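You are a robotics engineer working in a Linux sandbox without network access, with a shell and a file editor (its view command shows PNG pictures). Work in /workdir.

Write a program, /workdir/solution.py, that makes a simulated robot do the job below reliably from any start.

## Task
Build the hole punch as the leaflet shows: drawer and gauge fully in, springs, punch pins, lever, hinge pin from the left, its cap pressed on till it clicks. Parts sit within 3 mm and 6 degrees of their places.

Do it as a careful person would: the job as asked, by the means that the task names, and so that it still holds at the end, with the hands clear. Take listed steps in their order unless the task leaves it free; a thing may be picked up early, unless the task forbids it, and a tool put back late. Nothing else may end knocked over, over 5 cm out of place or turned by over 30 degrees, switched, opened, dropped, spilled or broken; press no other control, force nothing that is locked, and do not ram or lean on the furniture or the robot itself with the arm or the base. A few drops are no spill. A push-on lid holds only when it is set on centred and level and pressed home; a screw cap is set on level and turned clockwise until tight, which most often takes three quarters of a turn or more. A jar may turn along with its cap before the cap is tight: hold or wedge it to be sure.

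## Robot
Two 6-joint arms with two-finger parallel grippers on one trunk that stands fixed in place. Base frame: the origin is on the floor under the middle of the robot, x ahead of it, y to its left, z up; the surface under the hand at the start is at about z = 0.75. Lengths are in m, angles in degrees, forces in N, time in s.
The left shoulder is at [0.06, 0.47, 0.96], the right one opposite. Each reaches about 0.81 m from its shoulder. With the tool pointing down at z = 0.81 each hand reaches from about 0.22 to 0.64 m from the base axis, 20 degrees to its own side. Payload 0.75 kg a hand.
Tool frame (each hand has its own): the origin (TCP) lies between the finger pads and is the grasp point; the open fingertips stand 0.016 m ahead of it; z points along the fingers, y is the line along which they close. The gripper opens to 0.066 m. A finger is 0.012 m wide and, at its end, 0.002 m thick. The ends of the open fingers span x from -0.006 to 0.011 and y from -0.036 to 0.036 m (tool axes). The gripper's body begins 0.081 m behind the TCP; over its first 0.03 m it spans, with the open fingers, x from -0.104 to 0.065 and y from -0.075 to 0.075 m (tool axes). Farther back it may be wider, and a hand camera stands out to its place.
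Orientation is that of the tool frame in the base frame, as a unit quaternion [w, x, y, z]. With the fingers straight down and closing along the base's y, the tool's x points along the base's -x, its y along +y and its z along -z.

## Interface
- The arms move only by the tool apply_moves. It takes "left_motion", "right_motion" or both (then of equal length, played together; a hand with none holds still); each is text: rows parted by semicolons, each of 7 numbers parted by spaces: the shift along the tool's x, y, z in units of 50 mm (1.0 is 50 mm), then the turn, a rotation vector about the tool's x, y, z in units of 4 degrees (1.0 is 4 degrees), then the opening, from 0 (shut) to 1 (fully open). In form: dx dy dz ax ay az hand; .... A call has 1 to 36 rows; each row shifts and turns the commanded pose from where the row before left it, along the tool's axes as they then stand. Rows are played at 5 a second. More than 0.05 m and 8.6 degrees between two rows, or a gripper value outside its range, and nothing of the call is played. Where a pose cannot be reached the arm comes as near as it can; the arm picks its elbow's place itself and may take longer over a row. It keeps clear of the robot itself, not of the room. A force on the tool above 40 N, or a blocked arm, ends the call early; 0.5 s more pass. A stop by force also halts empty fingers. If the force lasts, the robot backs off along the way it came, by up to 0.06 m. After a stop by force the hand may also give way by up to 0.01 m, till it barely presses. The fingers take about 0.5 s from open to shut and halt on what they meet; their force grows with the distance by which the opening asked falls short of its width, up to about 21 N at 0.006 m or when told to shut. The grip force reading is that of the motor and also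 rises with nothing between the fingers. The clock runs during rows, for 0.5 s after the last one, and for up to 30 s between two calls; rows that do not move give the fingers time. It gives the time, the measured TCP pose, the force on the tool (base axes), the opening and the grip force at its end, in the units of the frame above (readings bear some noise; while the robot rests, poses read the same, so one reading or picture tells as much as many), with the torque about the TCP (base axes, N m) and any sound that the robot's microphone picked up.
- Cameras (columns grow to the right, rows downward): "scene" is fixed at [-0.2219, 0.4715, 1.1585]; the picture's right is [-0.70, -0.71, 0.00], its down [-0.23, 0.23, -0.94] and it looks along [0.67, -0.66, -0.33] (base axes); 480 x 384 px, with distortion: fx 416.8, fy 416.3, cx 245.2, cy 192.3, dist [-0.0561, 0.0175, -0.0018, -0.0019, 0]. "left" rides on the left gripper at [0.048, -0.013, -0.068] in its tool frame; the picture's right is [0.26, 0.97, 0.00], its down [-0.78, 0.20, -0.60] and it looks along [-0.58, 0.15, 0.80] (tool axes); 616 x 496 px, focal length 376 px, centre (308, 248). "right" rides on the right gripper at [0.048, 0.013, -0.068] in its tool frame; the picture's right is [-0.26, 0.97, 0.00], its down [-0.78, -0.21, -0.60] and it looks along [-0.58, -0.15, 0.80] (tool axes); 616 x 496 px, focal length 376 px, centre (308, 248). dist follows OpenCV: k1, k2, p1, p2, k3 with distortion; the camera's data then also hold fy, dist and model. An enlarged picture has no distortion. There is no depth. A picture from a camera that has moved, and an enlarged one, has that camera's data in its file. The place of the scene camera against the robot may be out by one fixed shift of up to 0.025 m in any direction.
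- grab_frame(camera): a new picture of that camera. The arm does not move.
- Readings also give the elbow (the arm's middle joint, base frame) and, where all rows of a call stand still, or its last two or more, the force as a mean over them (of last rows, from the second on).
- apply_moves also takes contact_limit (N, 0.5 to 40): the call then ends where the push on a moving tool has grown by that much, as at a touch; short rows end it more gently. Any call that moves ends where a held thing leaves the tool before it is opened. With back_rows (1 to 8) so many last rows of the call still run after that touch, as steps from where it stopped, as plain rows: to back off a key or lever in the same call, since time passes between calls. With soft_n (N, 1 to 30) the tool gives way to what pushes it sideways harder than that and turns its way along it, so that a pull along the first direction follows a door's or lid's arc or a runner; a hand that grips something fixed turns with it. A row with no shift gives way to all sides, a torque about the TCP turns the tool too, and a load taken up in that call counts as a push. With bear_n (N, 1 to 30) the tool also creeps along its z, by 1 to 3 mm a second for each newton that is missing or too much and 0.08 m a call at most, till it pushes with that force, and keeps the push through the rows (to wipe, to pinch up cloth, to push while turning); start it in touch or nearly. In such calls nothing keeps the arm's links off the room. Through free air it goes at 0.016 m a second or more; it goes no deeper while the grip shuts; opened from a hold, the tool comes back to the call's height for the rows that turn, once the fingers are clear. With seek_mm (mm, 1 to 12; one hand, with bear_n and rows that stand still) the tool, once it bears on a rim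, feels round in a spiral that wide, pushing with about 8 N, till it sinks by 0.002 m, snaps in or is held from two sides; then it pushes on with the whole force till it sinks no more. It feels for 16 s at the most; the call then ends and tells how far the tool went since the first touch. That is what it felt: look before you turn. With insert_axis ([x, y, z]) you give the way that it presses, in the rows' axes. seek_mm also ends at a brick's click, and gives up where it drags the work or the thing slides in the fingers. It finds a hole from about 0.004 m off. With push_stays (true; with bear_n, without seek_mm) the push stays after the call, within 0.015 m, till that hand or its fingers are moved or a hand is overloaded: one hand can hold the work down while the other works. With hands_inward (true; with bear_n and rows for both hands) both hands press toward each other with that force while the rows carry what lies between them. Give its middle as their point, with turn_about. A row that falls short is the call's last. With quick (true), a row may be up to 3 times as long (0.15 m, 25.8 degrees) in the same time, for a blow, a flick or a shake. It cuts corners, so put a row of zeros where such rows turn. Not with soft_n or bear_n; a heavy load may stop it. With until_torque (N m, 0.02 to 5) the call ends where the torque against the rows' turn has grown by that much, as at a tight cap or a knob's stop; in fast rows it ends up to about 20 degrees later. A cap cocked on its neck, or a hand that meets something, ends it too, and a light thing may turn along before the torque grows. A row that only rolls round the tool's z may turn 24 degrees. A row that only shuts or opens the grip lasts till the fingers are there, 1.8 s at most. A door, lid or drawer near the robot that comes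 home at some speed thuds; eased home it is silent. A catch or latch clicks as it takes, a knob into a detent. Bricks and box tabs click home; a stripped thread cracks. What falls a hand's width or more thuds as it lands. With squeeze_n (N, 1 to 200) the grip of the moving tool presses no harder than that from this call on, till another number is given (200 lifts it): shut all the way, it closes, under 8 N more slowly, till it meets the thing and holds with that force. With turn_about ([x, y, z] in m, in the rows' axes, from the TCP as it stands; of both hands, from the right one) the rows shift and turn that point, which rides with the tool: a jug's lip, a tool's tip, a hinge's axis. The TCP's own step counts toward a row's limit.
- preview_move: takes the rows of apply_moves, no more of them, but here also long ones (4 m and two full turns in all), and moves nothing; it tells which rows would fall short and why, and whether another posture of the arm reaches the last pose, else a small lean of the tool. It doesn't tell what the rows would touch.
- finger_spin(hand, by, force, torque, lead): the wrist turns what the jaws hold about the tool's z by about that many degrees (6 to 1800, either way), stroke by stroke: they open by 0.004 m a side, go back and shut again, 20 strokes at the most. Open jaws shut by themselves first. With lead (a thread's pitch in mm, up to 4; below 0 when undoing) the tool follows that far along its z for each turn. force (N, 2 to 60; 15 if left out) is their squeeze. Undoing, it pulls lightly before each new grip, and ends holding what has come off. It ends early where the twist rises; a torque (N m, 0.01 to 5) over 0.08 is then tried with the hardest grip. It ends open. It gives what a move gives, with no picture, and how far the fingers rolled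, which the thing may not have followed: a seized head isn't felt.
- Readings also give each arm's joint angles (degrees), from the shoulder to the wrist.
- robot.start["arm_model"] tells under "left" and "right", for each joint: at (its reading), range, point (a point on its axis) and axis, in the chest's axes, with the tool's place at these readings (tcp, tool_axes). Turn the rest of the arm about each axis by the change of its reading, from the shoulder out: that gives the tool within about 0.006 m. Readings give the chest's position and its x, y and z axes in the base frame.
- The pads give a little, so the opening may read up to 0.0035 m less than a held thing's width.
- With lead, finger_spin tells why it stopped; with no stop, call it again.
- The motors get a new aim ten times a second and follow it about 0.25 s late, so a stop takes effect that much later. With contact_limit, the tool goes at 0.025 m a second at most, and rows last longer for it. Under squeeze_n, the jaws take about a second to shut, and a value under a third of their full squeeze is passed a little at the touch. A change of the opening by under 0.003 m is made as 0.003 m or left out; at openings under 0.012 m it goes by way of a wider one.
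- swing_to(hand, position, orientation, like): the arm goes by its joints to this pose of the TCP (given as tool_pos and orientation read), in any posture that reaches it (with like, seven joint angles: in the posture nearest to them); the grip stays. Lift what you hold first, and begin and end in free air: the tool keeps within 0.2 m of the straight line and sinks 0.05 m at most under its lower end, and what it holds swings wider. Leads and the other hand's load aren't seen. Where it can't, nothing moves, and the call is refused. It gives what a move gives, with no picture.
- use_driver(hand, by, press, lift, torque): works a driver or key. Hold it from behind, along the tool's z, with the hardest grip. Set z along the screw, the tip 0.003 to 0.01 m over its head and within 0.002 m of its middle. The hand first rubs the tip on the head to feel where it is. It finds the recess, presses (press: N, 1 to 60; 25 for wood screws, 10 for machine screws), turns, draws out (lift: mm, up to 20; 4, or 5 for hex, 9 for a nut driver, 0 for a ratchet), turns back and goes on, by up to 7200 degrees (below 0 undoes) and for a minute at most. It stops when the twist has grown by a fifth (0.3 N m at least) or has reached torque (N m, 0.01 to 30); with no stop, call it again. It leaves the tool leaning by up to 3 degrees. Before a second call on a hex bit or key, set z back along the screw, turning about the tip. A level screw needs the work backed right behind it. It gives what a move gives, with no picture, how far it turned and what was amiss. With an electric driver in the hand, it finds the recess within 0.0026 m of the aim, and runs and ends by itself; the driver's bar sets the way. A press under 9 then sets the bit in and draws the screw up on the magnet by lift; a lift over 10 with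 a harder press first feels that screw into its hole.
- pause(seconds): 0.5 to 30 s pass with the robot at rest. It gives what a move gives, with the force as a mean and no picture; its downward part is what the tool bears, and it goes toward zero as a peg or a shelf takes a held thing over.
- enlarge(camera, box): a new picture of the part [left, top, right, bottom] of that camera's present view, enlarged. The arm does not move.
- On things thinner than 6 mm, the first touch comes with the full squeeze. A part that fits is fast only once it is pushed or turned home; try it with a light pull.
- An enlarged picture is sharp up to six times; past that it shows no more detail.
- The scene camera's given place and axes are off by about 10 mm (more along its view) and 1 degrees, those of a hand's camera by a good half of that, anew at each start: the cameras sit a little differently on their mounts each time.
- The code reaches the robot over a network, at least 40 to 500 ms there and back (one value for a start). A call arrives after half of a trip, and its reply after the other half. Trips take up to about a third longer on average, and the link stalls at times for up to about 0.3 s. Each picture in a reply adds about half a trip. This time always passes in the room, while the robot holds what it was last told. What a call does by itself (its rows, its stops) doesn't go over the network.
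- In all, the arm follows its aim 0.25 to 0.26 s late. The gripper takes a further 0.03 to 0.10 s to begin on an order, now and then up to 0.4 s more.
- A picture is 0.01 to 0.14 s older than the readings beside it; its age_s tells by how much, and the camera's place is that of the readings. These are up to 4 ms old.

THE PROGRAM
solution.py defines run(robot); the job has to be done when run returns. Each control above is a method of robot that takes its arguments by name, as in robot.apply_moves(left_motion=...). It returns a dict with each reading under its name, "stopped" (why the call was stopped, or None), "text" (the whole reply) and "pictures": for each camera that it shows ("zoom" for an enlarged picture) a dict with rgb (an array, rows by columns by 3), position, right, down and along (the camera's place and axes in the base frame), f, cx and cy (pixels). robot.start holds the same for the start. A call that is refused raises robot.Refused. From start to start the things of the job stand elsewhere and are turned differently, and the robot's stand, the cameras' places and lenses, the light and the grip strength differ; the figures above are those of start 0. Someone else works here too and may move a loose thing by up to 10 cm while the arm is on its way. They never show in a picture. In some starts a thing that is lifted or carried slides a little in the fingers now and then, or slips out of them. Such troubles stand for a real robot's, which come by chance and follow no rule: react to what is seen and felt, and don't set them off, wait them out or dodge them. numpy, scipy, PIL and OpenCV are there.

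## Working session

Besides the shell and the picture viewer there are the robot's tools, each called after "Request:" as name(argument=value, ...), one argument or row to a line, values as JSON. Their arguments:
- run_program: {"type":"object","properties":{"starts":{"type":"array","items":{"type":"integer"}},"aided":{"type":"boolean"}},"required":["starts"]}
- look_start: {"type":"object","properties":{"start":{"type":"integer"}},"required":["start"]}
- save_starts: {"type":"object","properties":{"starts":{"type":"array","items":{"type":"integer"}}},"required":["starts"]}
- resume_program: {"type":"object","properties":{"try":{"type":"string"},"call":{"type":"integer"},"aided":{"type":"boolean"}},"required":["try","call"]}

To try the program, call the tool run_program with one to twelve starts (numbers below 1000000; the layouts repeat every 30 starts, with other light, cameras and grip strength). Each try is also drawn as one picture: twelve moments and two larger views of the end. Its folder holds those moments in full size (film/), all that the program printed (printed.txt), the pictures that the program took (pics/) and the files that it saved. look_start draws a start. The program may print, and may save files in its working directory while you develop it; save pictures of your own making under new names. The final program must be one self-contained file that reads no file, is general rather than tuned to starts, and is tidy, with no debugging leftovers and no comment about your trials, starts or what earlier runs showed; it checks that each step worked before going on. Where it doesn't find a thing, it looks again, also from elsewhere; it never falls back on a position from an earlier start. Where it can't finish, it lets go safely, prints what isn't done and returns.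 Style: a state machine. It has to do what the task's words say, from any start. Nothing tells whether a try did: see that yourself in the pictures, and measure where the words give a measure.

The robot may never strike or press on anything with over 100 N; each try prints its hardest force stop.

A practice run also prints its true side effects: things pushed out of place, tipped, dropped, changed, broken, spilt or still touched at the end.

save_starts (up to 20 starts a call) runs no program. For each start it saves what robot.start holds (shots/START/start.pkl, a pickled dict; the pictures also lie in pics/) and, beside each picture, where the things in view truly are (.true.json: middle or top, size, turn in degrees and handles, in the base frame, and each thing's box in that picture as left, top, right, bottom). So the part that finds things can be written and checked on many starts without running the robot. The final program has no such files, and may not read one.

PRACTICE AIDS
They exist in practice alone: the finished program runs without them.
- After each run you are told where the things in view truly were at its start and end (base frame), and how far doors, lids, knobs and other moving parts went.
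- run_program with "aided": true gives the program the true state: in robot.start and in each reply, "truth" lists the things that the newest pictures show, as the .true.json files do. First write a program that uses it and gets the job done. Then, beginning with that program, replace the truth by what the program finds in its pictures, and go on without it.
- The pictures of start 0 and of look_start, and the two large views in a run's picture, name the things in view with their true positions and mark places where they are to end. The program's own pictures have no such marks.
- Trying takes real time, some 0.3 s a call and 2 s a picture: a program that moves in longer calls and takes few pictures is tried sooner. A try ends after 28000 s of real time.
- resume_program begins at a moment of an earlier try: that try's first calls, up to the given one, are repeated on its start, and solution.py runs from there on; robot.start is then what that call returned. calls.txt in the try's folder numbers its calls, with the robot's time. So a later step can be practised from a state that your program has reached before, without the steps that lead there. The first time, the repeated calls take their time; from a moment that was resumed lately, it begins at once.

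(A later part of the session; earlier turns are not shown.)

View /workdir/pics/a.png

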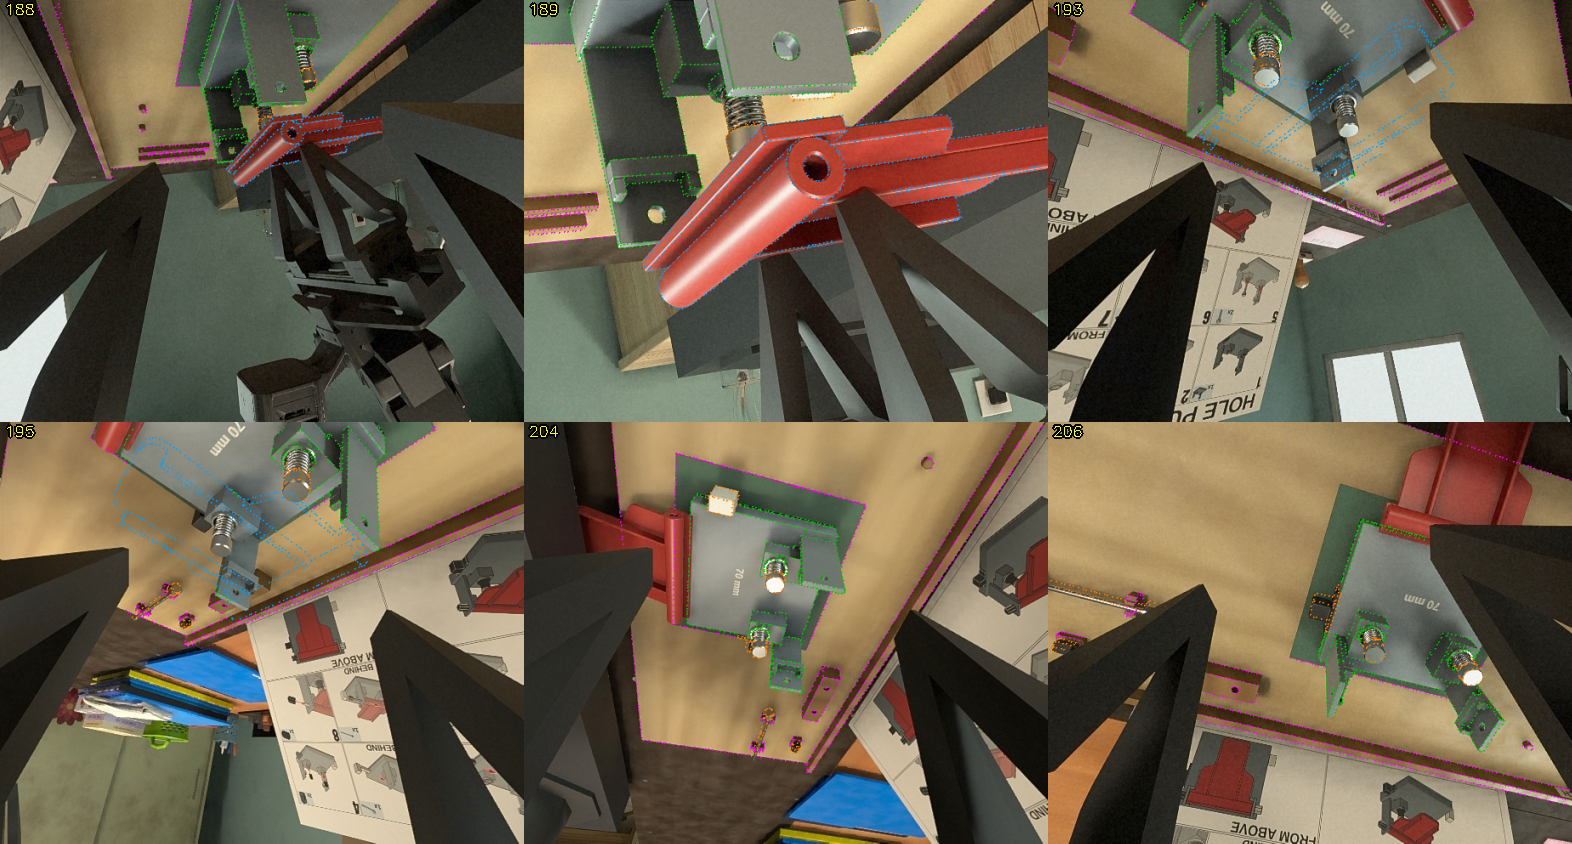

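```bash
cd /workdir; sed -n 150,270p src/d_vision.py; cat src/b_shape.py
```

```text
        step, pull = np.zeros(6), difference(guess, place)
        for _ in range(5):
            aim, weight = nearest_peaks(offsets, merits, jacobian @ step, width)
            weighted = jacobian * (weight / (3 * width ** 2))[:, None]
            normal = weighted.T @ jacobian + stiffness
            step = np.linalg.solve(normal, weighted.T @ aim - stiffness @ pull)
        place = stepped(place, step)
    support = nearest_peaks(offsets, merits, jacobian @ step, 1.3)[1].mean()
    return Fit(place, np.linalg.inv(normal), support, len(jacobian))


class Evidence:
    """For each pixel and edge direction, how much it speaks for a new thing's edge being there."""
    BINS = 8

    def __init__(self, view, known, slack):
        dx, dy = (cv2.Sobel(view.smooth, cv2.CV_32F, i, 1 - i, scale=1 / 8) for i in (1, 0))
        xx, yy, xy = (dx * dx).sum(2), (dy * dy).sum(2), (dx * dy).sum(2)
        angle = 0.5 * np.arctan2(2 * xy, xx - yy)
        strength = np.sqrt((xx + yy + np.hypot(xx - yy, 2 * xy)) / 2) / np.float32(view.grain)
        grid = np.dstack(np.meshgrid(*(np.arange(n, dtype=np.float32) for n in view.size)))
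        across = np.dstack([np.cos(angle), np.sin(angle)])
        for side in (-1, 1):
            strength_beside = cv2.remap(strength, grid + side * across, None, cv2.INTER_LINEAR)
            angle[strength < strength_beside] = np.nan
        merit = (strength > 1.6) * strength ** 2 / (strength ** 2 + 12)
        blind = np.zeros((self.BINS,) + merit.shape, np.uint8)
        for shape, place in known:
            edges = Edges(view, shape, place, 2.0, 4000)
            column, row = np.round(edges.pixels).astype(int).T
            for shift in (-0.5, 0.5):
                blind[self.bin_of(edges.normals, shift), row, column] = 1
        covered = self.cover(view)
        disc = cv2.getStructuringElement(cv2.MORPH_ELLIPSE, (2 * slack + 1,) * 2)
        self.view, self.maps = view, np.zeros(blind.shape, np.float32)
        for k in range(self.BINS):
            unknown = ~(cv2.dilate(blind[k], np.ones((5, 5), np.uint8)) | covered).astype(bool)
            mine = (merit * unknown * (np.cos(2 * (angle - k * np.pi / self.BINS)) > 0.8)).astype(np.float32)
            near = cv2.GaussianBlur(cv2.dilate(mine, disc), (0, 0), 0.3 + slack / 3)
            self.maps[k] = (near - np.maximum(0.25, cv2.blur(near, (41, 41)))) * unknown
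        self.maps[:, [0, -1]] = self.maps[:, :, [0, -1]] = 0
        self.openness = cv2.blur(1 - covered.astype(np.float32), (121, 121), borderType=cv2.BORDER_CONSTANT)

    def shows(self, point):
        """The share of the surroundings of a point that the picture shows."""
        pixel = self.view.pixels(point)
        return self.openness[int(pixel[1]), int(pixel[0])] if self.view.within(pixel) else 0.0

    @staticmethod
    def cover(view):
        covered = np.zeros(view.size[::-1], np.uint8)
        for shape, place, _ in view.hands:
            for corners in shape.pieces:
                local = apply(inverse(view.camera) @ place, corners)
                if (local[:, 2] > 0.005).sum() > 2:
                    pixels = np.clip(view.project(local[local[:, 2] > 0.005]), -9999, 9999).astype(np.int32)
                    cv2.fillConvexPoly(covered, cv2.convexHull(pixels), 1)
        return cv2.dilate(covered, np.ones((9, 9), np.uint8))

    def bin_of(self, normals, shift=0.0):
        return np.round(np.arctan2(normals[:, 1], normals[:, 0]) / np.pi * self.BINS + shift).astype(int) % self.BINS

    def scores(self, shape, place, shifts):
        """The mean evidence along the shape's edges, for the pose shifted in many ways."""
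        view = self.view
        relative = inverse(view.camera) @ place
        if not view.within(view.project(apply(relative, shape.middle)), -60):
            return np.zeros(len(shifts))
        points, tangents = shape.sketch(inverse(relative)[:3, 3])
        local = apply(relative, points)
        run = view.project(local + tangents @ relative[:3, :3].T * MM) - view.project(local)
        spots = local.astype(np.float32).T[:, None] + (shifts @ view.camera[:3, :3]).astype(np.float32).T[:, :, None]
        scale = np.float32(view.f) / np.maximum(spots[2], 0.01)
        column, row = (np.clip(spots[k] * scale + np.float32(view.centre[k] + 0.5), 0, view.size[k] - 1).astype(np.int32) for k in (0, 1))
        return self.maps.ravel()[(self.bin_of(run[:, ::-1] * [1, -1]) * view.size[1] + row) * view.size[0] + column].mean(1)

    def backing(self, shape, place):
        """The mean evidence along those edges of a shape that nothing hides; less where few of them show."""
        edges = Edges(self.view, shape, place, 2.0, 300)
        column, row = np.round(edges.pixels).astype(int).T
        return self.maps[self.bin_of(edges.normals), row, column].sum() / (edges.count + shape.radius / (2 * MM))


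def search(evidences, shape, rests, yaws, region, step, count=6):
    """The best poses of a shape that rests within a region of the board, given as spans of x and y."""
    cells = np.arange(-7, 8) * step
    shifts = np.array([(x, y, 0) for x in cells for y in cells])
    tiles = itertools.product(*(np.arange(low + 7 * step, high + 7 * step, 15 * step) for low, high in region))
    found = []
    for tile in tiles:
        showing = heapq.nlargest(3, evidences, key=lambda evidence: evidence.shows(np.r_[tile, 0.015]))
        for rest, yaw in itertools.product(rests, yaws):
            place = pose([*tile, 0], turn(Z * yaw * DEG)) @ rest
            scores = sum(evidence.scores(shape, place, shifts) for evidence in showing)
            found.append((scores.max(), moved(place, shifts[scores.argmax()])))
    best = []
    for score, place in sorted(found, key=lambda entry: -entry[0])[:400]:
        ends = apply(place, shape.corners)
        if len(best) < count and all(np.abs(ends - apply(other, shape.corners)).max() > 4 * step for _, other in best):
            best.append((score, place))
    return best


def fit_fingers(sights, guess, covariance):
    """Searches for the fingers in views of several openings, all round where they are expected."""
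    cells = np.arange(-14, 15) * MM
    shifts = np.array(list(itertools.product(cells, cells, cells * 2))) @ sights[0][0].camera[:3, :3].T
    scores = sum(Evidence(view, [], 3).scores(shape, guess, shifts) for view, shape in sights)
    fits = []
    for _ in range(8):
        shift = shifts[scores.argmax()]
        scores[np.linalg.norm(shifts - shift, axis=1) < 3.5 * MM] = -np.inf
        fits.append(fit_shape(sights, guess, covariance, moved(guess, shift), spread(1.0, 0.7)))
    return max(fits, key=lambda fit: fit.support)


# ---------------------------------------------------------------- solid models

def circle(radius, centre=(0, 0), sides=24, phase=0.5):
    angles = (np.arange(sides) + phase) * 2 * np.pi / sides
    return np.c_[np.cos(angles), np.sin(angles)] * radius + centre


def octagon(across_flats):
    return circle(across_flats / 2 / np.cos(np.pi / 8), sides=8)


def rectangle(a, b):
    return np.array([[a[0], b[0]], [a[1], b[0]], [a[1], b[1]], [a[0], b[1]]], float)


def layer(outline, level, axis=2):
    """A flat outline placed at a level along an axis."""
    return np.insert(np.asarray(outline, float), axis, level, axis=1)


class Shape:
    """A union of convex solids with lines drawn on them; knows which of its edges a camera sees."""

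    def __init__(self):
        self.corners = np.zeros((0, 3))
        self.solids, self.pieces, self.lines = [], [], []
        self.sketches = {}

    def _add_corners(self, points):
        first = len(self.corners)
        self.corners = np.vstack([self.corners, np.asarray(points, float) * MM])
        return first

    def solid(self, points, bevel=0.0, edges=True, creases=True):
        first = self._add_corners(points)
        hull = ConvexHull(self.corners[first:])
        planes = hull.equations
        self.pieces.append(hull.points)
        self.solids.append(planes[np.unique(planes.round(5), axis=0, return_index=True)[1]])
        for face, others in enumerate(hull.neighbors if edges else []):
            for k, other in enumerate(others):
                bend = planes[face, :3] @ planes[other, :3]
                if other > face and bend < 0.9999:
                    i, j = np.delete(hull.simplices[face], k) + first
                    crease = creases and bend < 0.9
                    self.lines.append((i, j, planes[face, :3], planes[other, :3], bevel * MM * (bend < 0.9), crease, False))
        return self

    def prism(self, outline, span, axis=2, **options):
        return self.solid(np.vstack([layer(outline, level, axis) for level in span]), **options)

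    def box(self, x, y, z, **options):
        return self.prism(rectangle(sorted(x), sorted(y)), z, **options)

    def lathe(self, profile, centre=(0, 0), axis=2, sides=24, **options):
        """A convex round solid from pairs of level and radius."""
        return self.solid(np.vstack([layer(circle(r, centre, sides), level, axis) for level, r in profile]), **options)

    def draw(self, outline, level, axis=2, facing=1):
        """A closed line on a face, such as the mouth of a hole."""
        first, count = self._add_corners(layer(outline, level, axis)), len(outline)
        normal = np.eye(3)[axis] * facing
        self.lines += [(first + k, first + (k + 1) % count, normal, normal, 0.0, True, True) for k in range(count)]
        return self

    def add(self, other, place=np.eye(4)):
        first, rotation = self._add_corners(apply(place, other.corners) / MM), place[:3, :3]
        self.solids += [planes @ inverse(place) for planes in other.solids]
        self.pieces += [apply(place, corners) for corners in other.pieces]
        self.lines += [(i + first, j + first, rotation @ n1, rotation @ n2, *rest) for i, j, n1, n2, *rest in other.lines]
        return self

    def finish(self, spacing=0.5):
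        """Samples the edges and drops those that lie within the body or on a flat seam."""
        self.planes = np.vstack(self.solids)
        self.first_plane = np.cumsum([0] + [len(s) for s in self.solids[:-1]])
        self.spacing = spacing * MM
        self.middle = (self.corners.min(0) + self.corners.max(0)) / 2
        self.radius = np.linalg.norm(self.corners - self.middle, axis=1).max()
        i, j, n1, n2, bevel, crease, drawn = (np.array(column) for column in zip(*self.lines))
        run = self.corners[j] - self.corners[i]
        counts = np.maximum(1, np.round(np.linalg.norm(run, axis=1) / self.spacing)).astype(int)
        line = np.repeat(np.arange(len(i)), counts)
        share = np.concatenate([(np.arange(n) + 0.5) / n for n in counts])
        point = self.corners[i][line] + run[line] * share[:, None]
        n1, n2, bevel, crease, drawn = n1[line], n2[line], bevel[line], crease[line], drawn[line]
        cosine = (n1 * n2).sum(1, keepdims=True)
        along1, along2 = unit(n1 * cosine - n2), unit(n2 * cosine - n1)
        open1 = self.distance(point + (n1 * 0.05 + along1 * 0.1) * MM) > 0
        open2 = self.distance(point + (n2 * 0.05 + along2 * 0.1) * MM) > 0
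        free = self.distance(point + unit(n1 + n2) * 0.1 * MM) > 0
        convex = open1 & open2 & free
        hollow = (open1 ^ open2) & ~free & crease & ~drawn
        n1, n2 = (np.where((hollow & open2)[:, None], -n1, n1), np.where((hollow & open1)[:, None], -n2, n2))
        keep = convex | hollow | (drawn & free)
        self.line, self.share, self.ends = line[keep], share[keep], np.c_[i, j]
        self.point, self.tangent, self.n1, self.n2 = point[keep], unit(run)[line][keep], n1[keep], n2[keep]
        self.bevel, self.crease, self.flat = (bevel * convex)[keep], crease[keep], (hollow | drawn)[keep]
        self.rank = (np.arange(len(self.point)) * 0.6180339887) % 1
        self.feelers = point[np.unique(np.round(point / (4 * MM)), axis=0, return_index=True)[1]]
        return self

    def distance(self, points):
        """About how far the points are from the body; below zero inside it."""
        heights = points @ self.planes[:, :3].T + self.planes[:, 3]
        return np.maximum.reduceat(heights, self.first_plane, axis=1).min(1)

    def hides(self, eye, points, swell=0.0):
        """Tells for each point whether the body lies between it and the eye."""
        start = (self.planes[:, :3] @ eye + self.planes[:, 3] - swell).astype(np.float32)
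        rate = ((points - eye) @ self.planes[:, :3].T).astype(np.float32)
        rate[np.abs(rate) < 1e-9] = 1e-9
        crossing = -start / rate
        enter = np.maximum.reduceat(np.where(rate < 0, crossing, 0), self.first_plane, axis=1)
        leave = np.minimum.reduceat(np.where(rate > 0, crossing, 1), self.first_plane, axis=1)
        return (enter < leave).any(1)

    def edges_facing(self, eye):
        """Indices and places of the edge samples that face the eye, and which of them are outlines."""
        sight = unit(eye - self.point)
        front1, front2 = (self.n1 * sight).sum(1), (self.n2 * sight).sum(1)
        outline = (front1 * front2 < 0) & ~self.flat
        index = np.flatnonzero(outline | (self.crease & (front1 > 0.08) & (front2 > 0.08)))
        middle = unit(self.n1[index] + self.n2[index])
        side = unit(np.cross(self.tangent[index], sight[index]))
        side *= np.sign((side * middle).sum(1))[:, None]
        outward = np.where(outline[index, None], side, middle)
        inset = middle / (middle * self.n1[index]).sum(1, keepdims=True)
        place = self.point[index] + self.bevel[index, None] * (outward - inset)
        return index, place, self.point[index] + middle * 0.15 * MM, outline[index]



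    def sketch(self, eye):
        """A few edge points, with their directions, as they show from about that side."""
        key = tuple(np.round(unit(eye - self.middle) * 5).astype(int))
        if key not in self.sketches:
            index, points, probes, outline = self.edges_facing(eye)
            length = np.linalg.norm(np.cross(self.tangent[index], unit(eye - points)), axis=1) * (0.3 + 0.7 * outline)
            order = np.argsort(self.rank[index] / (length + 1e-6))[:600]
            order = order[~self.hides(eye, probes[order])][:int(np.clip(self.radius / MM, 40, 150))]
            self.sketches[key] = points[order], self.tangent[index[order]]
        return self.sketches[key]

    def gap_to(self, other, relative, within=0.03):
        """The least distance to another shape, whose pose is given in this one's frame."""
        gap = within
        for a, b, m in ((self, other, relative), (other, self, inverse(relative))):
            if np.linalg.norm(apply(m, b.middle) - a.middle) < a.radius + b.radius + within:
                points = apply(m, b.feelers)
                points = points[((points > a.corners.min(0) - within) & (points < a.corners.max(0) + within)).all(1)]
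                if len(points):
                    gap = min(gap, a.distance(points).min())
        return gap
```

```bash
cd /workdir; cat src/a_geometry.py | sed -n 1,125p; cat h1.py; cat dev.py
```

```text
"""Builds the hole punch with two arms, guided by the hand cameras.

Every thing is described by a small solid model. Its edges are fitted to the pictures, which gives
the pose of the cameras over the parts board and the pose of each part, lying or held.
Poses are 4 x 4 matrices in metres; the models are written in millimetres.
"""
import collections
import functools
import heapq
import itertools

import cv2
import numpy as np
from scipy.spatial import ConvexHull
from scipy.spatial.transform import Rotation

MM = 0.001
DEG = np.pi / 180
X, Y, Z = np.eye(3)
HANDS = ("left", "right")


# ---------------------------------------------------------------- geometry

def unit(v):
    v = np.asarray(v, float)
    return v / (np.linalg.norm(v, axis=-1, keepdims=True) + 1e-12)


def skew(v):
    return np.array([[0, -v[2], v[1]], [v[2], 0, -v[0]], [-v[1], v[0], 0]])


def turn(vector):
    """Rotation matrix of a rotation vector."""
    angle = np.sqrt(np.dot(vector, vector))
    k = skew(vector)
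    if angle < 1e-9:
        return np.eye(3) + k
    return np.eye(3) + np.sin(angle) / angle * k + (1 - np.cos(angle)) / angle ** 2 * k @ k


def turn_vector(rotation):
    return cv2.Rodrigues(np.ascontiguousarray(rotation))[0].ravel() if np.trace(rotation) < 2.99 else 0.5 * np.array(
        [rotation[2, 1] - rotation[1, 2], rotation[0, 2] - rotation[2, 0], rotation[1, 0] - rotation[0, 1]])


def turn_onto(a, b):
    """The shortest rotation that takes direction a to direction b."""
    axis = np.cross(a, b)
    return turn(unit(axis) * np.arctan2(np.linalg.norm(axis), np.dot(a, b)))


def pose(position=(0, 0, 0), rotation=None):
    m = np.eye(4)
    m[:3, 3] = position
    if rotation is not None:
        m[:3, :3] = rotation
    return m


def at(x=0.0, y=0.0, z=0.0, yaw=0.0):
    """A pose from millimetres and a turn about z in degrees."""
    return pose(np.array([x, y, z]) * MM, turn(Z * yaw * DEG))


def inverse(m):
    return pose(-m[:3, :3].T @ m[:3, 3], m[:3, :3].T)


def moved(m, shift):
    return pose(m[:3, 3] + shift, m[:3, :3])


def apply(m, points):
    return np.asarray(points) @ m[:3, :3].T + m[:3, 3]


def stepped(m, step):
    """The pose after a shift and a turn along its own axes."""
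    return m @ pose(step[:3], turn(step[3:]))


def turned_about(m, point, rotation):
    return pose(point + rotation @ (m[:3, 3] - point), rotation @ m[:3, :3])


def difference(a, b):
    """The step, along the axes of a, that leads from a to b."""
    d = inverse(a) @ b
    return np.r_[d[:3, 3], turn_vector(d[:3, :3])]


def between(a, b, share):
    return stepped(a, difference(a, b) * share)


def spread(shift_mm, turn_deg, frame=None):
    """Covariance of a pose's step, from errors along the axes of a frame given relative to that pose."""
    sigma = np.r_[np.ones(3) * shift_mm * MM, np.ones(3) * turn_deg * DEG]
    lever = np.eye(6) if frame is None else lever_of(frame)
    return lever @ np.diag(sigma ** 2) @ lever.T


def lever_of(frame):
    """Turns a small step along a frame's own axes into the same motion along the outer axes."""
    lever = np.zeros((6, 6))
    lever[:3, :3] = lever[3:, 3:] = frame[:3, :3]
    lever[:3, 3:] = skew(frame[:3, 3]) @ frame[:3, :3]
    return lever


def size_of(step):
    """Millimetres and degrees of a step."""
    return np.linalg.norm(step[:3]) / MM, np.linalg.norm(step[3:]) / DEG


def yaw_of(direction):
    return np.arctan2(direction[1], direction[0]) / DEG


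def angle_between(a, b):
    return np.arccos(np.clip(unit(a) @ unit(b), -1, 1)) / DEG


# offline survey search on saved looks
_s=open('/workdir/p4.py').read();exec(_s[:_s.rindex("if __name__")]);exec(open('/workdir/looks.py').read().split('\n',1)[1])
def truth(k):
    T={}
    for f in glob.glob(f'/workdir/shots/{k%30}/pics/*.true.json'):
        for t in json.load(open(f))['things']:
            if not any(np.allclose(t['centre'],u['centre']) for u in T.setdefault(t['name'],[])): T[t['name']].append(t)
    c=np.r_[T['punch base'][0]['centre'][:2],0.762]
    return {n:[(np.array(t['centre'])-c,t.get('yaw')) for t in v] for n,v in T.items()}
TN={'drawer':'chip drawer','gauge':'paper gauge','spring':'return spring','pin':'punch pin','lever':'punch lever','hinge pin':'hinge pin','cap':'pin cap'}
def survey_views(run):
    V={'left':[],'right':[]}
    for l in open(f'/workdir/runs/{run}/out.txt'):
        if 'S02' in l: break
        w=l.split()
        if w[1][0]=='L' and w[1][1:].isdigit(): V[w[2]].append(int(w[1][1:]))
    return V
def redo(run,names=None):
    J=job_of(run,2);S=J.scene;T=truth(int(run.split('start')[1]));V=survey_views(run);out=[]
    old={n:J.belief.world(n) for n in S.shapes if n in SEATS}
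    for n in old:
        if names is None or n.split()[-1] in names and n!='hinge pin': del S.shapes[n]
    for h,(region,ns) in SURVEYS.items():
        views=[get_look(run,i) for i in V[h]]
        for n in ns:
            if n in S.shapes: continue
            t=time.time();ok=J.finder.find(n,SEATS[n].kind,views,region);s=f'{n[0]}{n.split()[-1][:3]} {J.finder.merit or 0:.2f}'
            if ok:
                P=J.belief.world(n);m=apply(P,SEATS[n].kind.shape.middle);c=T.get(TN.get(n) or TN[n.split()[-1]],[])
                e=min([np.linalg.norm(m-p)*1000 for p,y in c] or [-1]);tilt=np.degrees(np.arccos(min(1,abs(P[2,:3]).max())))
                s+=f' e{e:.0f}'+(f' t{tilt:.0f}' if tilt>2 else '')+('!!' if e>5 else '')
            else: s+=' NONE!!'
            out.append(s+f' {time.time()-t:.0f}s')
    print(run,' | '.join(out),flush=True);return J
if __name__=='__main__':
    names=None if sys.argv[1]=='all' else sys.argv[1].split(',')
    for r in sys.argv[2:]: redo(r,names)
import pickle,glob,sys,time,json,os
for _f in sorted(glob.glob('/workdir/src/[a-y]_*.py')): exec(compile(open(_f).read(),_f,'exec'))
np.set_printoptions(precision=3,suppress=True,linewidth=170)
def load(run): return pickle.load(open(f'/workdir/runs/{run}/log.pkl','rb'))
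def campose(p): return pose(p['position'],Rotation.from_matrix(np.c_[p['right'],p['down'],p['along']]).as_matrix())
def overlay(view,items,scale=1,gain=None):
    im=view.rgb.astype(np.float32)
    if gain: im=255*(im/255)**gain
    im=cv2.resize(im.astype(np.uint8),None,fx=scale,fy=scale,interpolation=cv2.INTER_CUBIC)
    cols=[(255,0,255),(0,255,0),(0,200,255),(255,128,0),(255,0,0),(0,0,255)]
    for k,(sh,pl) in enumerate(items):
        e=Edges(view,sh,pl,step=4.0/scale,most=3000)
        for p in e.pixels:
            x,y=np.round((p+0.5)*scale-0.5).astype(int); im[y,x]=cols[k%6]
            if scale<2: im[y,x+1]=cols[k%6]
    return im
def sheet(ims,cols=3,out='/workdir/pics/a.png',tags=None,scale=1):
    ims=[np.ascontiguousarray(cv2.resize(i,None,fx=scale,fy=scale,interpolation=cv2.INTER_AREA) if scale!=1 else i.copy()) for i in ims]
    for i,t in zip(ims,tags or []): cv2.putText(i,str(t),(4,14),0,0.5,(0,0,0),3); cv2.putText(i,str(t),(4,14),0,0.5,(255,255,0),1)
    while len(ims)%cols: ims.append(ims[0]*0)
    cv2.imwrite(out,np.vstack([np.hstack(ims[i:i+cols]) for i in range(0,len(ims),cols)])[:,:,::-1])
def fmt(M): return f"{M[:3,3]*1000} {turn_vector(M[:3,:3])/DEG}"
```

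```bash
cd /workdir; for r in runs/040_*; do echo -n "$r "; awk '/==== .* insert lever/{f=1} f&&/lever:/{print; exit}' $r/out.txt | grep -o "lever:.*"; done; echo; for r in runs/040_*; do echo $r; awk '/==== .* insert lever/{f=1} /==== .* (check|recover)/{f=0} f&&/ F /{print}' $r/out.txt | cut -c1-100 | head -6; done; grep -h "left the tool" runs/*/out.txt | grep STOPPED | wc -l; grep -l "left the tool" runs/*/out.txt
```

```text
runs/040_start125 lever:0.80/264(0.3,0.3d)
runs/040_start42 lever:0.78/202(0.6,0.7d)
runs/040_start43 lever:0.80/231(0.2,0.1d)
runs/040_start44 lever:0.83/220(0.4,0.3d)
runs/040_start47 lever:0.78/239(0.3,0.3d)
runs/040_start49 lever:0.83/206(0.3,0.2d)
runs/040_start55 lever:0.77/211(0.2,0.2d)
runs/040_start58 lever:0.77/244(7.0,4.8d)
runs/040_start59 lever:0.79/228(5.7,4.2d)
runs/040_start63 lever:0.80/237(0.2,0.1d)
runs/040_start81 lever:0.83/201(0.8,0.5d)
runs/040_start84 lever:0.86/224(0.4,0.5d)

runs/040_start125
[390]    F r look short 32.7 aside [ 0.6 -1. ] rot [ 0.4  0.3 -0.2] F [ 0.5  1.8 -1.7] base [0.02 0.
[391]    F r slide 25.8 short 24.7 aside [0.3 1.1] rot [-0.1  0.1  0.3] F [-2.1 -2.4 -1.9]
[393]    F r look short 25.0 aside [0.1 0.9] rot [-0.   0.1  0.3] F [-2.1 -2.4 -1.9] base [-0.21 -0.
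[394]    F r peck 21.8 short 22.2 aside [ 0.8 -0.7] rot [ 0.3  0.2 -0. ] F [0.2 0.2 2.4]
[395]    F r peck 21.8 short 20.3 aside [-0.4  1.2] rot [-0.1  0.2  0. ] F [-3.6 -2.9  0.6]
[396]    F r peck 21.8 short 22.0 aside [ 0.3 -0.7] rot [0.2 0.2 0.1] F [1.4 0.6 3.4]
runs/040_start42
[382]    F l look short 29.9 aside [-0.6 -0.8] rot [ 0.  -0.  -0.1] F [  4.1 -10.4  -1.9] base [-0.0
[383]    F l slide 25.8 short 27.6 aside [-0.8 -1.3] rot [-0.1  0.1  0.1] F [-6.3 15.4 -3.5]
[385]    F l look short 27.7 aside [-0.5 -1.3] rot [-0.   0.  -0.1] F [-6.3 15.4 -3.5] base [-0.17  
[386]    F l peck 21.8 short 18.6 aside [-0.2 -0.6] rot [-0.2  0.2  0.3] F [-2.9  8.6  0.1]
[387]    F l go_on 15.3 short 16.3 aside [0.6 0.6] rot [ 0.1 -0.  -0.1] F [ 1.4 -3.7  2.1]
[389]    F l look short 16.0 aside [0.8 0.3] rot [ 0.  -0.1 -0.1] F [ 1.4 -3.7  2.1] base [-0.12  0.
runs/040_start43
[385]    F l look short 29.3 aside [-0.9 -0.2] rot [-0.1  0.4  0.1] F [-0.3  1.5 -2.3] base [ 2.04 -
[386]    F l slide 25.8 short 25.1 aside [ 0.3 -1.3] rot [-0.2  0.1  0.1] F [-4.9 11.  -3.4]
[388]    F l look short 25.0 aside [ 0.2 -1.4] rot [-0.3  0.   0. ] F [-4.9 11.  -3.4] base [ 1.96 -
[389]    F l peck 21.8 short 20.5 aside [0.1 0.9] rot [0.4 0.1 0.1] F [ 0.7 -2.2  2.3]
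[390]    F l peck 21.8 short 20.3 aside [-0.1 -0.4] rot [ 0.1  0.  -0.1] F [ 0.2 -2.   2.2]
[391]    F l go_on 15.3 short 16.5 aside [-0.1 -0.1] rot [ 0.1  0.  -0.1] F [ 0.8 -1.1  2.4]
runs/040_start44
[382]    F l look short 28.9 aside [-1.9 -1.4] rot [-0.3  0.5  0. ] F [-5.5 11.4 -3.7] base [ 0.24 -
[383]    F l slide 25.8 short 21.9 aside [ 0.1 -0.8] rot [-0.3 -0.1  0.1] F [ 0.7 -0.7 -3.3]
[385]    F l look short 21.8 aside [ 0.4 -0.6] rot [-0.3  0.1  0.1] F [ 0.7 -0.7 -3.3] base [ 0.41 -
[386]    F l slide 25.8 short 25.9 aside [0.1 0.1] rot [ 0.1 -0.1  0. ] F [-4.1  5.7 -3.8]
[388]    F l look short 25.9 aside [ 0.3 -0. ] rot [ 0.1  0.1 -0.1] F [-4.1  5.7 -3.8] base [ 0.35 -
[389]    F l peck 21.8 short 21.2 aside [0.4 0.8] rot [ 0.1 -0.   0.1] F [-0.8  0.5  2.5]
runs/040_start47
[371]    F l look short 29.2 aside [0.7 0.7] rot [-0.   0.5 -0.1] F [ 4.2 -5.8 -1.2] base [ 0.55 -0.
[372]    F l slide 25.8 short 23.3 aside [ 0.6 -0.7] rot [ 0.   0.1 -0.2] F [  9.4 -12.2  -1.7]
[374]    F l look short 22.9 aside [ 0.6 -0.7] rot [-0.2  0.1 -0.1] F [  9.4 -12.2  -1.7] base [ 0.6
[375]    F l slide 25.8 short 23.2 aside [ 0.3 -0.9] rot [-0.2  0.2 -0. ] F [ 6.1 -7.7 -1.8]
[377]    F l look short 23.2 aside [ 0.3 -1. ] rot [-0.3  0.2  0.1] F [ 6.1 -7.7 -1.8] base [ 0.54 -
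[378]    F l slide 25.8 short 24.0 aside [ 0.1 -0.7] rot [ 0.1  0.1 -0.1] F [ 10.8 -16.8  -2.1]
runs/040_start49
[379]    F l look short 31.3 aside [2.1 0.8] rot [ 0.  -0.1 -0.1] F [ 2.  -4.7 -0.7] base [0.03 0.78
[380]    F l slide 25.8 short 24.6 aside [ 0.2 -1.8] rot [-0.3  0.3 -0.2] F [-3.9  7.2 -3.6]
[382]    F l look short 25.0 aside [ 0.9 -0.7] rot [ 0.1 -0.1 -0. ] F [-3.9  7.2 -3.6] base [-0.09  
[383]    F l peck 21.8 short 20.7 aside [0.3 0.6] rot [0. 0. 0.] F [-0.4  0.1  1.3]
[384]    F l go_on 15.3 short 18.8 aside [1.2 2. ] rot [ 0.3 -0.3 -0. ] F [ 6.5 -8.5  6.1]
[385]    F l go_on 15.8 short 17.4 aside [1.4 2.4] rot [ 0.5 -0.3 -0.2] F [ 4.4 -6.9  7.3]
runs/040_start55
[374]    F l look short 29.3 aside [-0.7 -1. ] rot [-0.5  0.6  0.1] F [ 0.1 -1.5 -4.1] base [0.18 0.
[375]    F l slide 25.8 short 26.4 aside [1.  0.3] rot [0.1 0.1 0. ] F [-0.6  2.8 -2.8]
[377]    F l look short 26.0 aside [1.2 0.9] rot [ 0.  -0.   0.1] F [-0.6  2.8 -2.8] base [-0.11  0.
[378]    F l peck 21.8 short 19.7 aside [0.1 0.1] rot [ 0.1 -0.1  0.3] F [ 1.6 -4.9  1.4]
[379]    F l go_on 15.3 short 18.7 aside [0.6 2.1] rot [ 0.6 -0.3 -0. ] F [ 3.1 -6.5  6.2]
[380]    F l go_on 15.7 short 18.5 aside [0.5 2.1] rot [ 0.6 -0.3 -0.3] F [-4.2  7.9  3.5]
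runs/040_start58
[408]    F l look short 27.1 aside [1.2 0.4] rot [-0.  -4.7 -0.2] F [-3.9  6.3 -2.3] base [ 0.06 -0.
[409]    F l peck 21.8 short 20.6 aside [ 2.1 -0.9] rot [-0.2  0.  -0.2] F [-2.8  8.5 -0.5]
[410]    F l peck 21.8 short 20.8 aside [0.9 1.6] rot [-0.  0. -0.] F [ 1.5 -3.2  2.9]
[411]    F l peck 21.8 short 20.8 aside [0.1 0.4] rot [0.1 0.  0.2] F [ 1.1 -2.8  1.6]
[412]    F l go_on 15.3 short 16.7 aside [0.2 0.3] rot [ 0.3 -0.1 -0. ] F [ 1.6 -3.6  2. ]
[414]    F l look short 16.6 aside [0.3 0.2] rot [ 0.2 -0.4 -0. ] F [ 1.6 -3.6  2. ] base [ 0.06 -0.
runs/040_start59
[410]    F l look short 25.9 aside [-1.2  2.1] rot [ 0.3 -3.7  0.4] F [  2.9 -10.5  -2.6] base [ 0.2
[411]    F l peck 21.8 short 19.3 aside [-0.3 -2.8] rot [-0.6  0.3 -0. ] F [-7.1 14.7 -0.2]
runs/040_start63
[416]    F l look short 26.5 aside [-0.7  0.3] rot [0.  0.2 0.2] F [  5.4 -10.1  -1.9] base [ 0.27 -
[417]    F l peck 21.8 short 20.6 aside [ 0.5 -1. ] rot [-0.2 -0.2  0. ] F [-2.1  6.   0.4]
[418]    F l peck 21.8 short 21.3 aside [0.8 0.4] rot [ 0.1 -0.2 -0.3] F [ 2.3 -5.9  0.8]
[419]    F l peck 21.8 short 20.5 aside [0.7 1.4] rot [ 0.2 -0.1  0.1] F [ 3.2 -5.   1.9]
[420]    F l peck 21.8 short 18.4 aside [-0.1 -0.2] rot [ 0.  -0.1 -0.1] F [ 4.4 -7.2  2.3]
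[421]    F l go_on 15.3 short 16.7 aside [-0.4 -0.2] rot [ 0.  -0.1 -0.1] F [-3.   8.9 -0.3]
runs/040_start81
[475]    F r look short 31.5 aside [-2.3  1.2] rot [0.2 0.3 0.1] F [ 1.2  0.2 -3. ] base [ 2.31 -3.2
[476]    F r slide 25.8 short 25.7 aside [-0.7  1. ] rot [ 0.  -0.   0.1] F [ 0.8  1.5 -2.4]
[478]    F r look short 25.6 aside [-2.   1.4] rot [-0.1 -0.   0.1] F [ 0.8  1.5 -2.4] base [ 2.21 -
[479]    F r slide 25.8 short 25.5 aside [-1.2  1.6] rot [-0.2 -0.2 -0. ] F [-3.  -3.7 -2.5]
[481]    F r look short 25.5 aside [-2.1  1.9] rot [-0.2 -0.2  0. ] F [-3.  -3.7 -2.5] base [ 2.24 -
[482]    F r slide 25.8 short 25.3 aside [-0.3  0.2] rot [ 0.3  0.2 -0.1] F [ 4.3  3.1 -1.8]
runs/040_start84
[381]    F l look short 31.5 aside [0.5 0.6] rot [ 0.3 -0.2  0.1] F [ 3.4 -5.1 -1.2] base [ 0.15 -0.
[382]    F l slide 25.8 short 23.9 aside [-1.6 -2.2] rot [-0.2  0.2 -0.2] F [ 1.8 -3.6 -1.9]
[384]    F l look short 24.3 aside [-1.4 -2. ] rot [-0.2  0.3 -0.2] F [ 1.8 -3.6 -1.9] base [ 0.01 -
[385]    F l slide 25.8 short 25.3 aside [0.  0.1] rot [-0.1  0.2 -0. ] F [-0.3 -0.7 -2. ]
[387]    F l look short 25.1 aside [0.1 0.5] rot [-0.   0.2  0. ] F [-0.3 -0.7 -2. ] base [ 0.05 -0.
[388]    F l peck 21.8 short 21.7 aside [-0.2 -0. ] rot [ 0.3 -0.  -0.1] F [ 1.1 -1.8  2.2]
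9
runs/036_start0/out.txt
runs/036_start5/out.txt
runs/037_start35/out.txt
runs/038_start38/out.txt
runs/038_start52/out.txt
runs/039_start50/out.txt
runs/040_start59/out.txt
```

```bash
cd /workdir; for s in 81 42 43 58; do echo "== $s"; grep -B7 -A12 "PRINT Trouble" runs/040_start$s/out.txt | cut -c1-190; done
```

```text
== 81
[39] find gauge [-82.25 306.87  -0.18] [  0.18   0.35 -89.97] merit 2.0343345066870917 cpu 46
[39] find right spring [ 76.79 173.44   0.05] [ 0.1   0.43 -0.09] merit 0.8501258450513118 cpu 48
[39] find left spring [134.68 101.15   0.25] [-0.09  0.5  -0.2 ] merit 0.6757142775909448 cpu 49
[40] ==== S02 choose None None cpu 49 t 128.5
[40] ==== S03 pick drawer ('right', 20) cpu 49 t 128.5
[42] L10 right z1.0 board:0.91/216(0.2,0.4d) base:0.79/424(0.5,0.1d) drawer:0.05/207!(0.0,0.0d)
[43] L11 right z1.0 board:0.91/211(0.1,0.0d) base:0.79/427(0.1,0.0d) drawer:0.04/214!(0.0,0.0d)
[43] PRINT Trouble in pick: the drawer is not where it was
[43] ==== S04 recover drawer ('right', 20) cpu 51 t 134.1
[47] L12 left z1.0 board:0.97/339(0.9,0.3d) base:0.82/393(0.3,0.0d)
[48] ==== S05 choose drawer ('right', 20) cpu 51 t 155.1
[48] ==== S06 locate drawer ('right', 20) cpu 51 t 155.1
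[50] L13 right z1.0 board:0.94/385(0.7,0.0d) base:0.36/115!(0.0,0.0d)
[52] L14 right z1.0 board:0.94/394(0.7,0.3d) base:0.57/98(0.0,0.0d)
[54] L15 right z1.0 board:0.81/468(1.4,0.2d) base:0.76/308(0.4,0.0d)
[54] find drawer [ -10.15 -223.34    1.32] [-0.14  1.18 80.37] merit 1.2753969919749313 cpu 58
[54] ==== S07 choose drawer ('right', 20) cpu 58 t 166.7
[54] ==== S08 pick drawer ('right', 20) cpu 58 t 166.7
[56] L16 right z1.0 board:0.84/347(0.6,0.2d) base:0.76/490(0.4,0.1d) drawer:0.83/205(0.4,0.3d)
[57] L17 right z1.0 board:0.84/358(0.0,0.0d) base:0.76/490(0.1,0.0d) drawer:0.82/213(0.0,0.2d)
--
[646] L313 right z1.0 board:0.90/490(0.1,0.0d) base:0.85/218(0.1,0.0d) hinge pin:0.74/30(0.7,0.1d)
[647] L314 right z2.6 board:0.93/166(0.1,0.0d) base:0.81/441(0.1,0.0d) hinge pin:0.77/71(0.5,0.6d)
[647] examine hinge pin True [0.58 0.74 0.73]
[647] check hinge pin choose [0.58 0.74 0.73] [-0.58  0.37 -0.5 ] [ 9.44 -0.24 -0.69] base [ 2.75 -3.08  0.54] [-0.03  0.06  0.51]
[647] ==== S47 choose hinge pin ('left', 20) cpu 144 t 1088.5
[647] ==== S48 relay cap None cpu 144 t 1088.5
[647] stopover cap None
[647] PRINT Trouble in relay: there is no way to take the cap
[647] ==== S49 recover cap None cpu 144 t 1088.5
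[652] L315 left z1.0 board:0.91/471(0.9,0.3d) base:0.86/146(0.2,0.1d)
[653] ==== S50 choose cap None cpu 145 t 1113.4
[653] ==== S51 locate cap None cpu 145 t 1113.4
[655] L316 right z1.0 board:0.93/392(0.5,0.1d) base:0.72/137(0.1,0.0d)
[657] L317 right z1.0 board:0.82/251(0.9,0.1d)
[659] L318 right z1.0 board:0.91/340(0.9,0.1d)
[659] find cap [ 114.55 -270.23   11.82] [ 0.31 -0.17 90.97] merit 0.9569967717660322 cpu 146
[659] ==== S52 choose cap None cpu 146 t 1124.2
[659] ==== S53 pick cap ('right', 20) cpu 146 t 1124.2
[661] L319 right z1.0 board:0.91/490(0.3,0.1d) base:0.74/207(0.2,0.1d) cap:0.88/72(0.8,1.1d)
[662] L320 right z3.6 board:0.72/80(0.2,0.1d) cap:0.85/244(0.1,0.9d)
== 42
[162] L73 right z4.6 board:0.98/64(0.1,0.0d) base:0.91/96(0.2,0.1d) gauge:0.86/162(0.4,3.1d)
[162] examine gauge True [0.06 1.37 1.56]
[162] check gauge choose [0.06 1.37 1.56] [-0.07 -0.71  0.99] [1.55 0.15 0.09] base [-0.08  0.82  0.26] [0.04 0.06 0.86]
[162] ==== S14 choose gauge ('left', 20) cpu 57 t 342.1
[162] ==== S15 pick left spring ('left', 20) cpu 57 t 342.1
[165] L74 left z1.0 board:0.97/270(0.8,0.1d) left spring:0.17/74!(0.0,0.0d)
[166] L75 left z3.1 board:0.90/78(0.1,0.0d) left spring:0.03/211!(0.0,0.0d)
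[166] PRINT Trouble in pick: the left spring is not where it was
[166] ==== S16 recover left spring ('left', 20) cpu 58 t 352.6
[169] L76 left z1.0 board:0.98/383(0.5,0.2d) base:0.79/415(0.1,0.0d)
[170] ==== S17 choose left spring ('left', 20) cpu 59 t 370.5
[170] ==== S18 locate left spring ('left', 20) cpu 59 t 370.5
[172] L77 left z1.0 board:0.96/416(0.3,0.1d) base:0.73/377(0.3,0.1d)
[174] L78 left z1.0 board:0.96/458(0.4,0.0d) base:0.72/305(0.2,0.0d)
[177] L79 left z1.0 board:0.94/459(0.6,0.2d) base:0.73/380(0.3,0.0d)
[177] find left spring [136.39  63.83   0.18] [ 0.17  0.   -0.01] merit 0.8805490295641476 cpu 60
[177] ==== S19 choose left spring ('left', 20) cpu 60 t 388.4
[177] ==== S20 pick left spring ('left', 20) cpu 61 t 388.4
[180] L80 left z1.0 board:0.92/490(0.7,0.1d) base:0.72/490(0.3,0.1d) left spring:0.70/76(0.2,0.4d)
[181] L81 left z3.1 board:0.60/112(0.0,0.0d) left spring:0.62/212(0.4,0.9d)
== 43
[121] L47 right z5.0 board:0.86/113(0.2,0.0d) base:0.81/251(0.2,0.1d) gauge:0.71/147(0.4,0.2d)
[122] L48 left z2.0 board:0.82/61(0.3,0.1d) base:0.58/64(0.5,0.2d) gauge:0.73/99(0.1,0.0d)
[122]    F l look short 95.9 aside [ 0.1 -0.7] rot [0.1 0.2 0.4] F [-4.   8.3  2.1] base [-7.96  0.04] 0.1
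[123]    F l slide 77.0 short 84.5 aside [ 1.5 -4.4] rot [ 0.4  1.2 -0.1] F [-2.2  8.4 -1.1]
[124] L49 right z4.9 board:0.69/111(0.2,0.0d) base:0.80/220(7.3,3.7d) gauge:0.68/172(0.3,0.2d)
[125] L50 left z1.8 board:0.78/141(0.5,0.0d) base:0.49/50(0.2,0.0d) gauge:0.90/101(2.3,2.0d)
[125] prefers gauge False
[125] PRINT Trouble in insert: the gauge pushes the base along
[125] ==== S11 recover gauge ('left', 12) cpu 55 t 266.6
[131] L51 right z1.0 board:0.95/490(0.7,0.1d) base:0.78/454(7.8,0.2d)
[132] ==== S12 choose gauge ('left', 12) cpu 55 t 291.9
[132] ==== S13 insert gauge ('left', 12) cpu 55 t 291.9
[134] L52 left z1.0 board:0.90/273(1.0,0.1d) base:0.73/103(0.2,0.0d)
[135] watch right True [-211.24  -20.99  202.07]
[136] L53 right z1.0 board:0.81/384(1.5,0.1d) base:0.79/431(0.1,0.0d)
[138] L54 right z1.0 board:0.84/287(0.1,0.0d) base:0.79/386(0.1,0.0d) gauge:0.65/63(1.0,0.3d)
[139] L55 right z5.0 board:0.98/74(0.1,0.0d) base:0.82/205(0.0,0.0d) gauge:0.81/159(4.5,1.3d)
[140] L56 left z1.0 board:0.66/97(1.3,0.2d) base:0.62/105(0.2,0.1d) gauge:0.89/111(0.7,1.1d)
[141] L57 left z1.9 board:0.47/10!(0.0,0.0d) base:0.54/98(0.1,0.0d) gauge:0.83/112(0.2,0.2d)
[141] prefers gauge False
== 58
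[106] L41 left z3.9 board:0.99/67(0.0,0.0d) base:0.77/433(0.2,0.1d) drawer:0.82/124(0.1,0.1d)
[106] examine drawer True [0.06 0.28 0.12]
[106] check drawer choose [0.06 0.28 0.12] [-0.06  0.02  0.28] [-0.09 -0.01 -0.07] base [0.23 0.68 0.37] [-0.01  0.04  0.1 ]
[106] ==== S08 choose drawer ('right', 12) cpu 60 t 245.8
[106] ==== S09 pick gauge ('left', 12) cpu 60 t 245.8
[108] L42 left z1.0 board:0.88/162(0.8,0.2d) base:0.54/162(0.1,0.0d) gauge:0.21/83!(0.0,0.0d)
[109] L43 left z1.0 board:0.91/148(0.1,0.0d) base:0.58/152(0.0,0.0d) gauge:0.18/85!(0.0,0.0d)
[109] PRINT Trouble in pick: the gauge is not where it was
[109] ==== S10 recover gauge ('left', 12) cpu 61 t 252.7
[113] L44 left z1.0 board:0.95/342(0.6,0.2d) base:0.80/420(0.2,0.1d)
[114] ==== S11 choose gauge ('left', 12) cpu 61 t 275.4
[114] ==== S12 locate gauge ('left', 12) cpu 61 t 275.4
[116] L45 left z1.0 board:0.95/250(0.3,0.1d) base:0.70/73(0.2,0.1d)
[118] L46 left z1.0 board:0.80/399(0.6,0.1d)
[120] L47 left z1.0 board:1.00/107(0.3,0.0d)
[120] find gauge [-77.66 226.26  -0.02] [ -0.28  -0.39 -89.87] merit 1.4356094595310538 cpu 65
[120] ==== S13 choose gauge ('left', 12) cpu 65 t 290.0
[120] ==== S14 pick gauge ('left', 20) cpu 65 t 290.0
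[123] L48 left z1.0 board:0.89/190(0.7,0.1d) base:0.77/269(0.2,0.1d) gauge:0.98/79(1.5,0.5d)
[124] L49 left z1.0 board:0.89/197(0.1,0.0d) base:0.76/272(0.1,0.0d) gauge:0.97/79(1.1,0.3d)
--
[509] L242 right z2.4 board:0.91/368(0.1,0.0d) base:0.77/401(0.1,0.0d) hinge pin:0.69/64(0.4,0.2d)
[509] examine hinge pin True [0.43 0.77 1.14]
[509] check hinge pin choose [0.43 0.77 1.14] [-0.44  0.76 -0.41] [-8.78 -0.62  0.95] base [ 0.49 -0.21  0.57] [0.   0.11 0.3 ]
[509] ==== S45 choose hinge pin ('left', 20) cpu 130 t 960.6
[509] ==== S46 pick cap ('right', 12) cpu 130 t 960.6
[511] L243 right z1.0 board:0.99/136(0.8,0.1d) cap:0.00/78!(0.0,0.0d)
[512] L244 right z3.2 board:1.00/16(0.1,0.0d) cap:0.04/245!(0.0,0.0d)
[512] PRINT Trouble in pick: the cap is not where it was
[512] ==== S47 recover cap ('right', 12) cpu 131 t 969.7
[518] L245 left z1.0 board:0.93/348(0.5,0.1d) base:0.88/157(0.2,0.1d)
[519] ==== S48 choose cap ('right', 12) cpu 131 t 1001.0
[519] ==== S49 locate cap ('right', 12) cpu 131 t 1001.0
[521] L246 right z1.0 board:0.90/314(0.5,0.1d)
[523] L247 right z1.0 board:0.89/481(0.4,0.1d)
[525] L248 right z1.0 board:0.83/323(0.2,0.0d)
[525] find cap [ 114.61 -269.97   11.86] [ 0.05 -0.02 90.02] merit 0.6514933443559378 cpu 132
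[525] ==== S50 choose cap ('right', 12) cpu 132 t 1013.6
[525] ==== S51 pick cap ('right', 20) cpu 132 t 1013.6
[527] L249 right z1.0 board:0.88/490(0.2,0.1d) base:0.74/236(0.5,0.2d) cap:0.85/83(0.5,0.1d)
[528] L250 right z3.0 board:0.78/83(0.2,0.1d) cap:0.83/246(0.1,0.9d)
```

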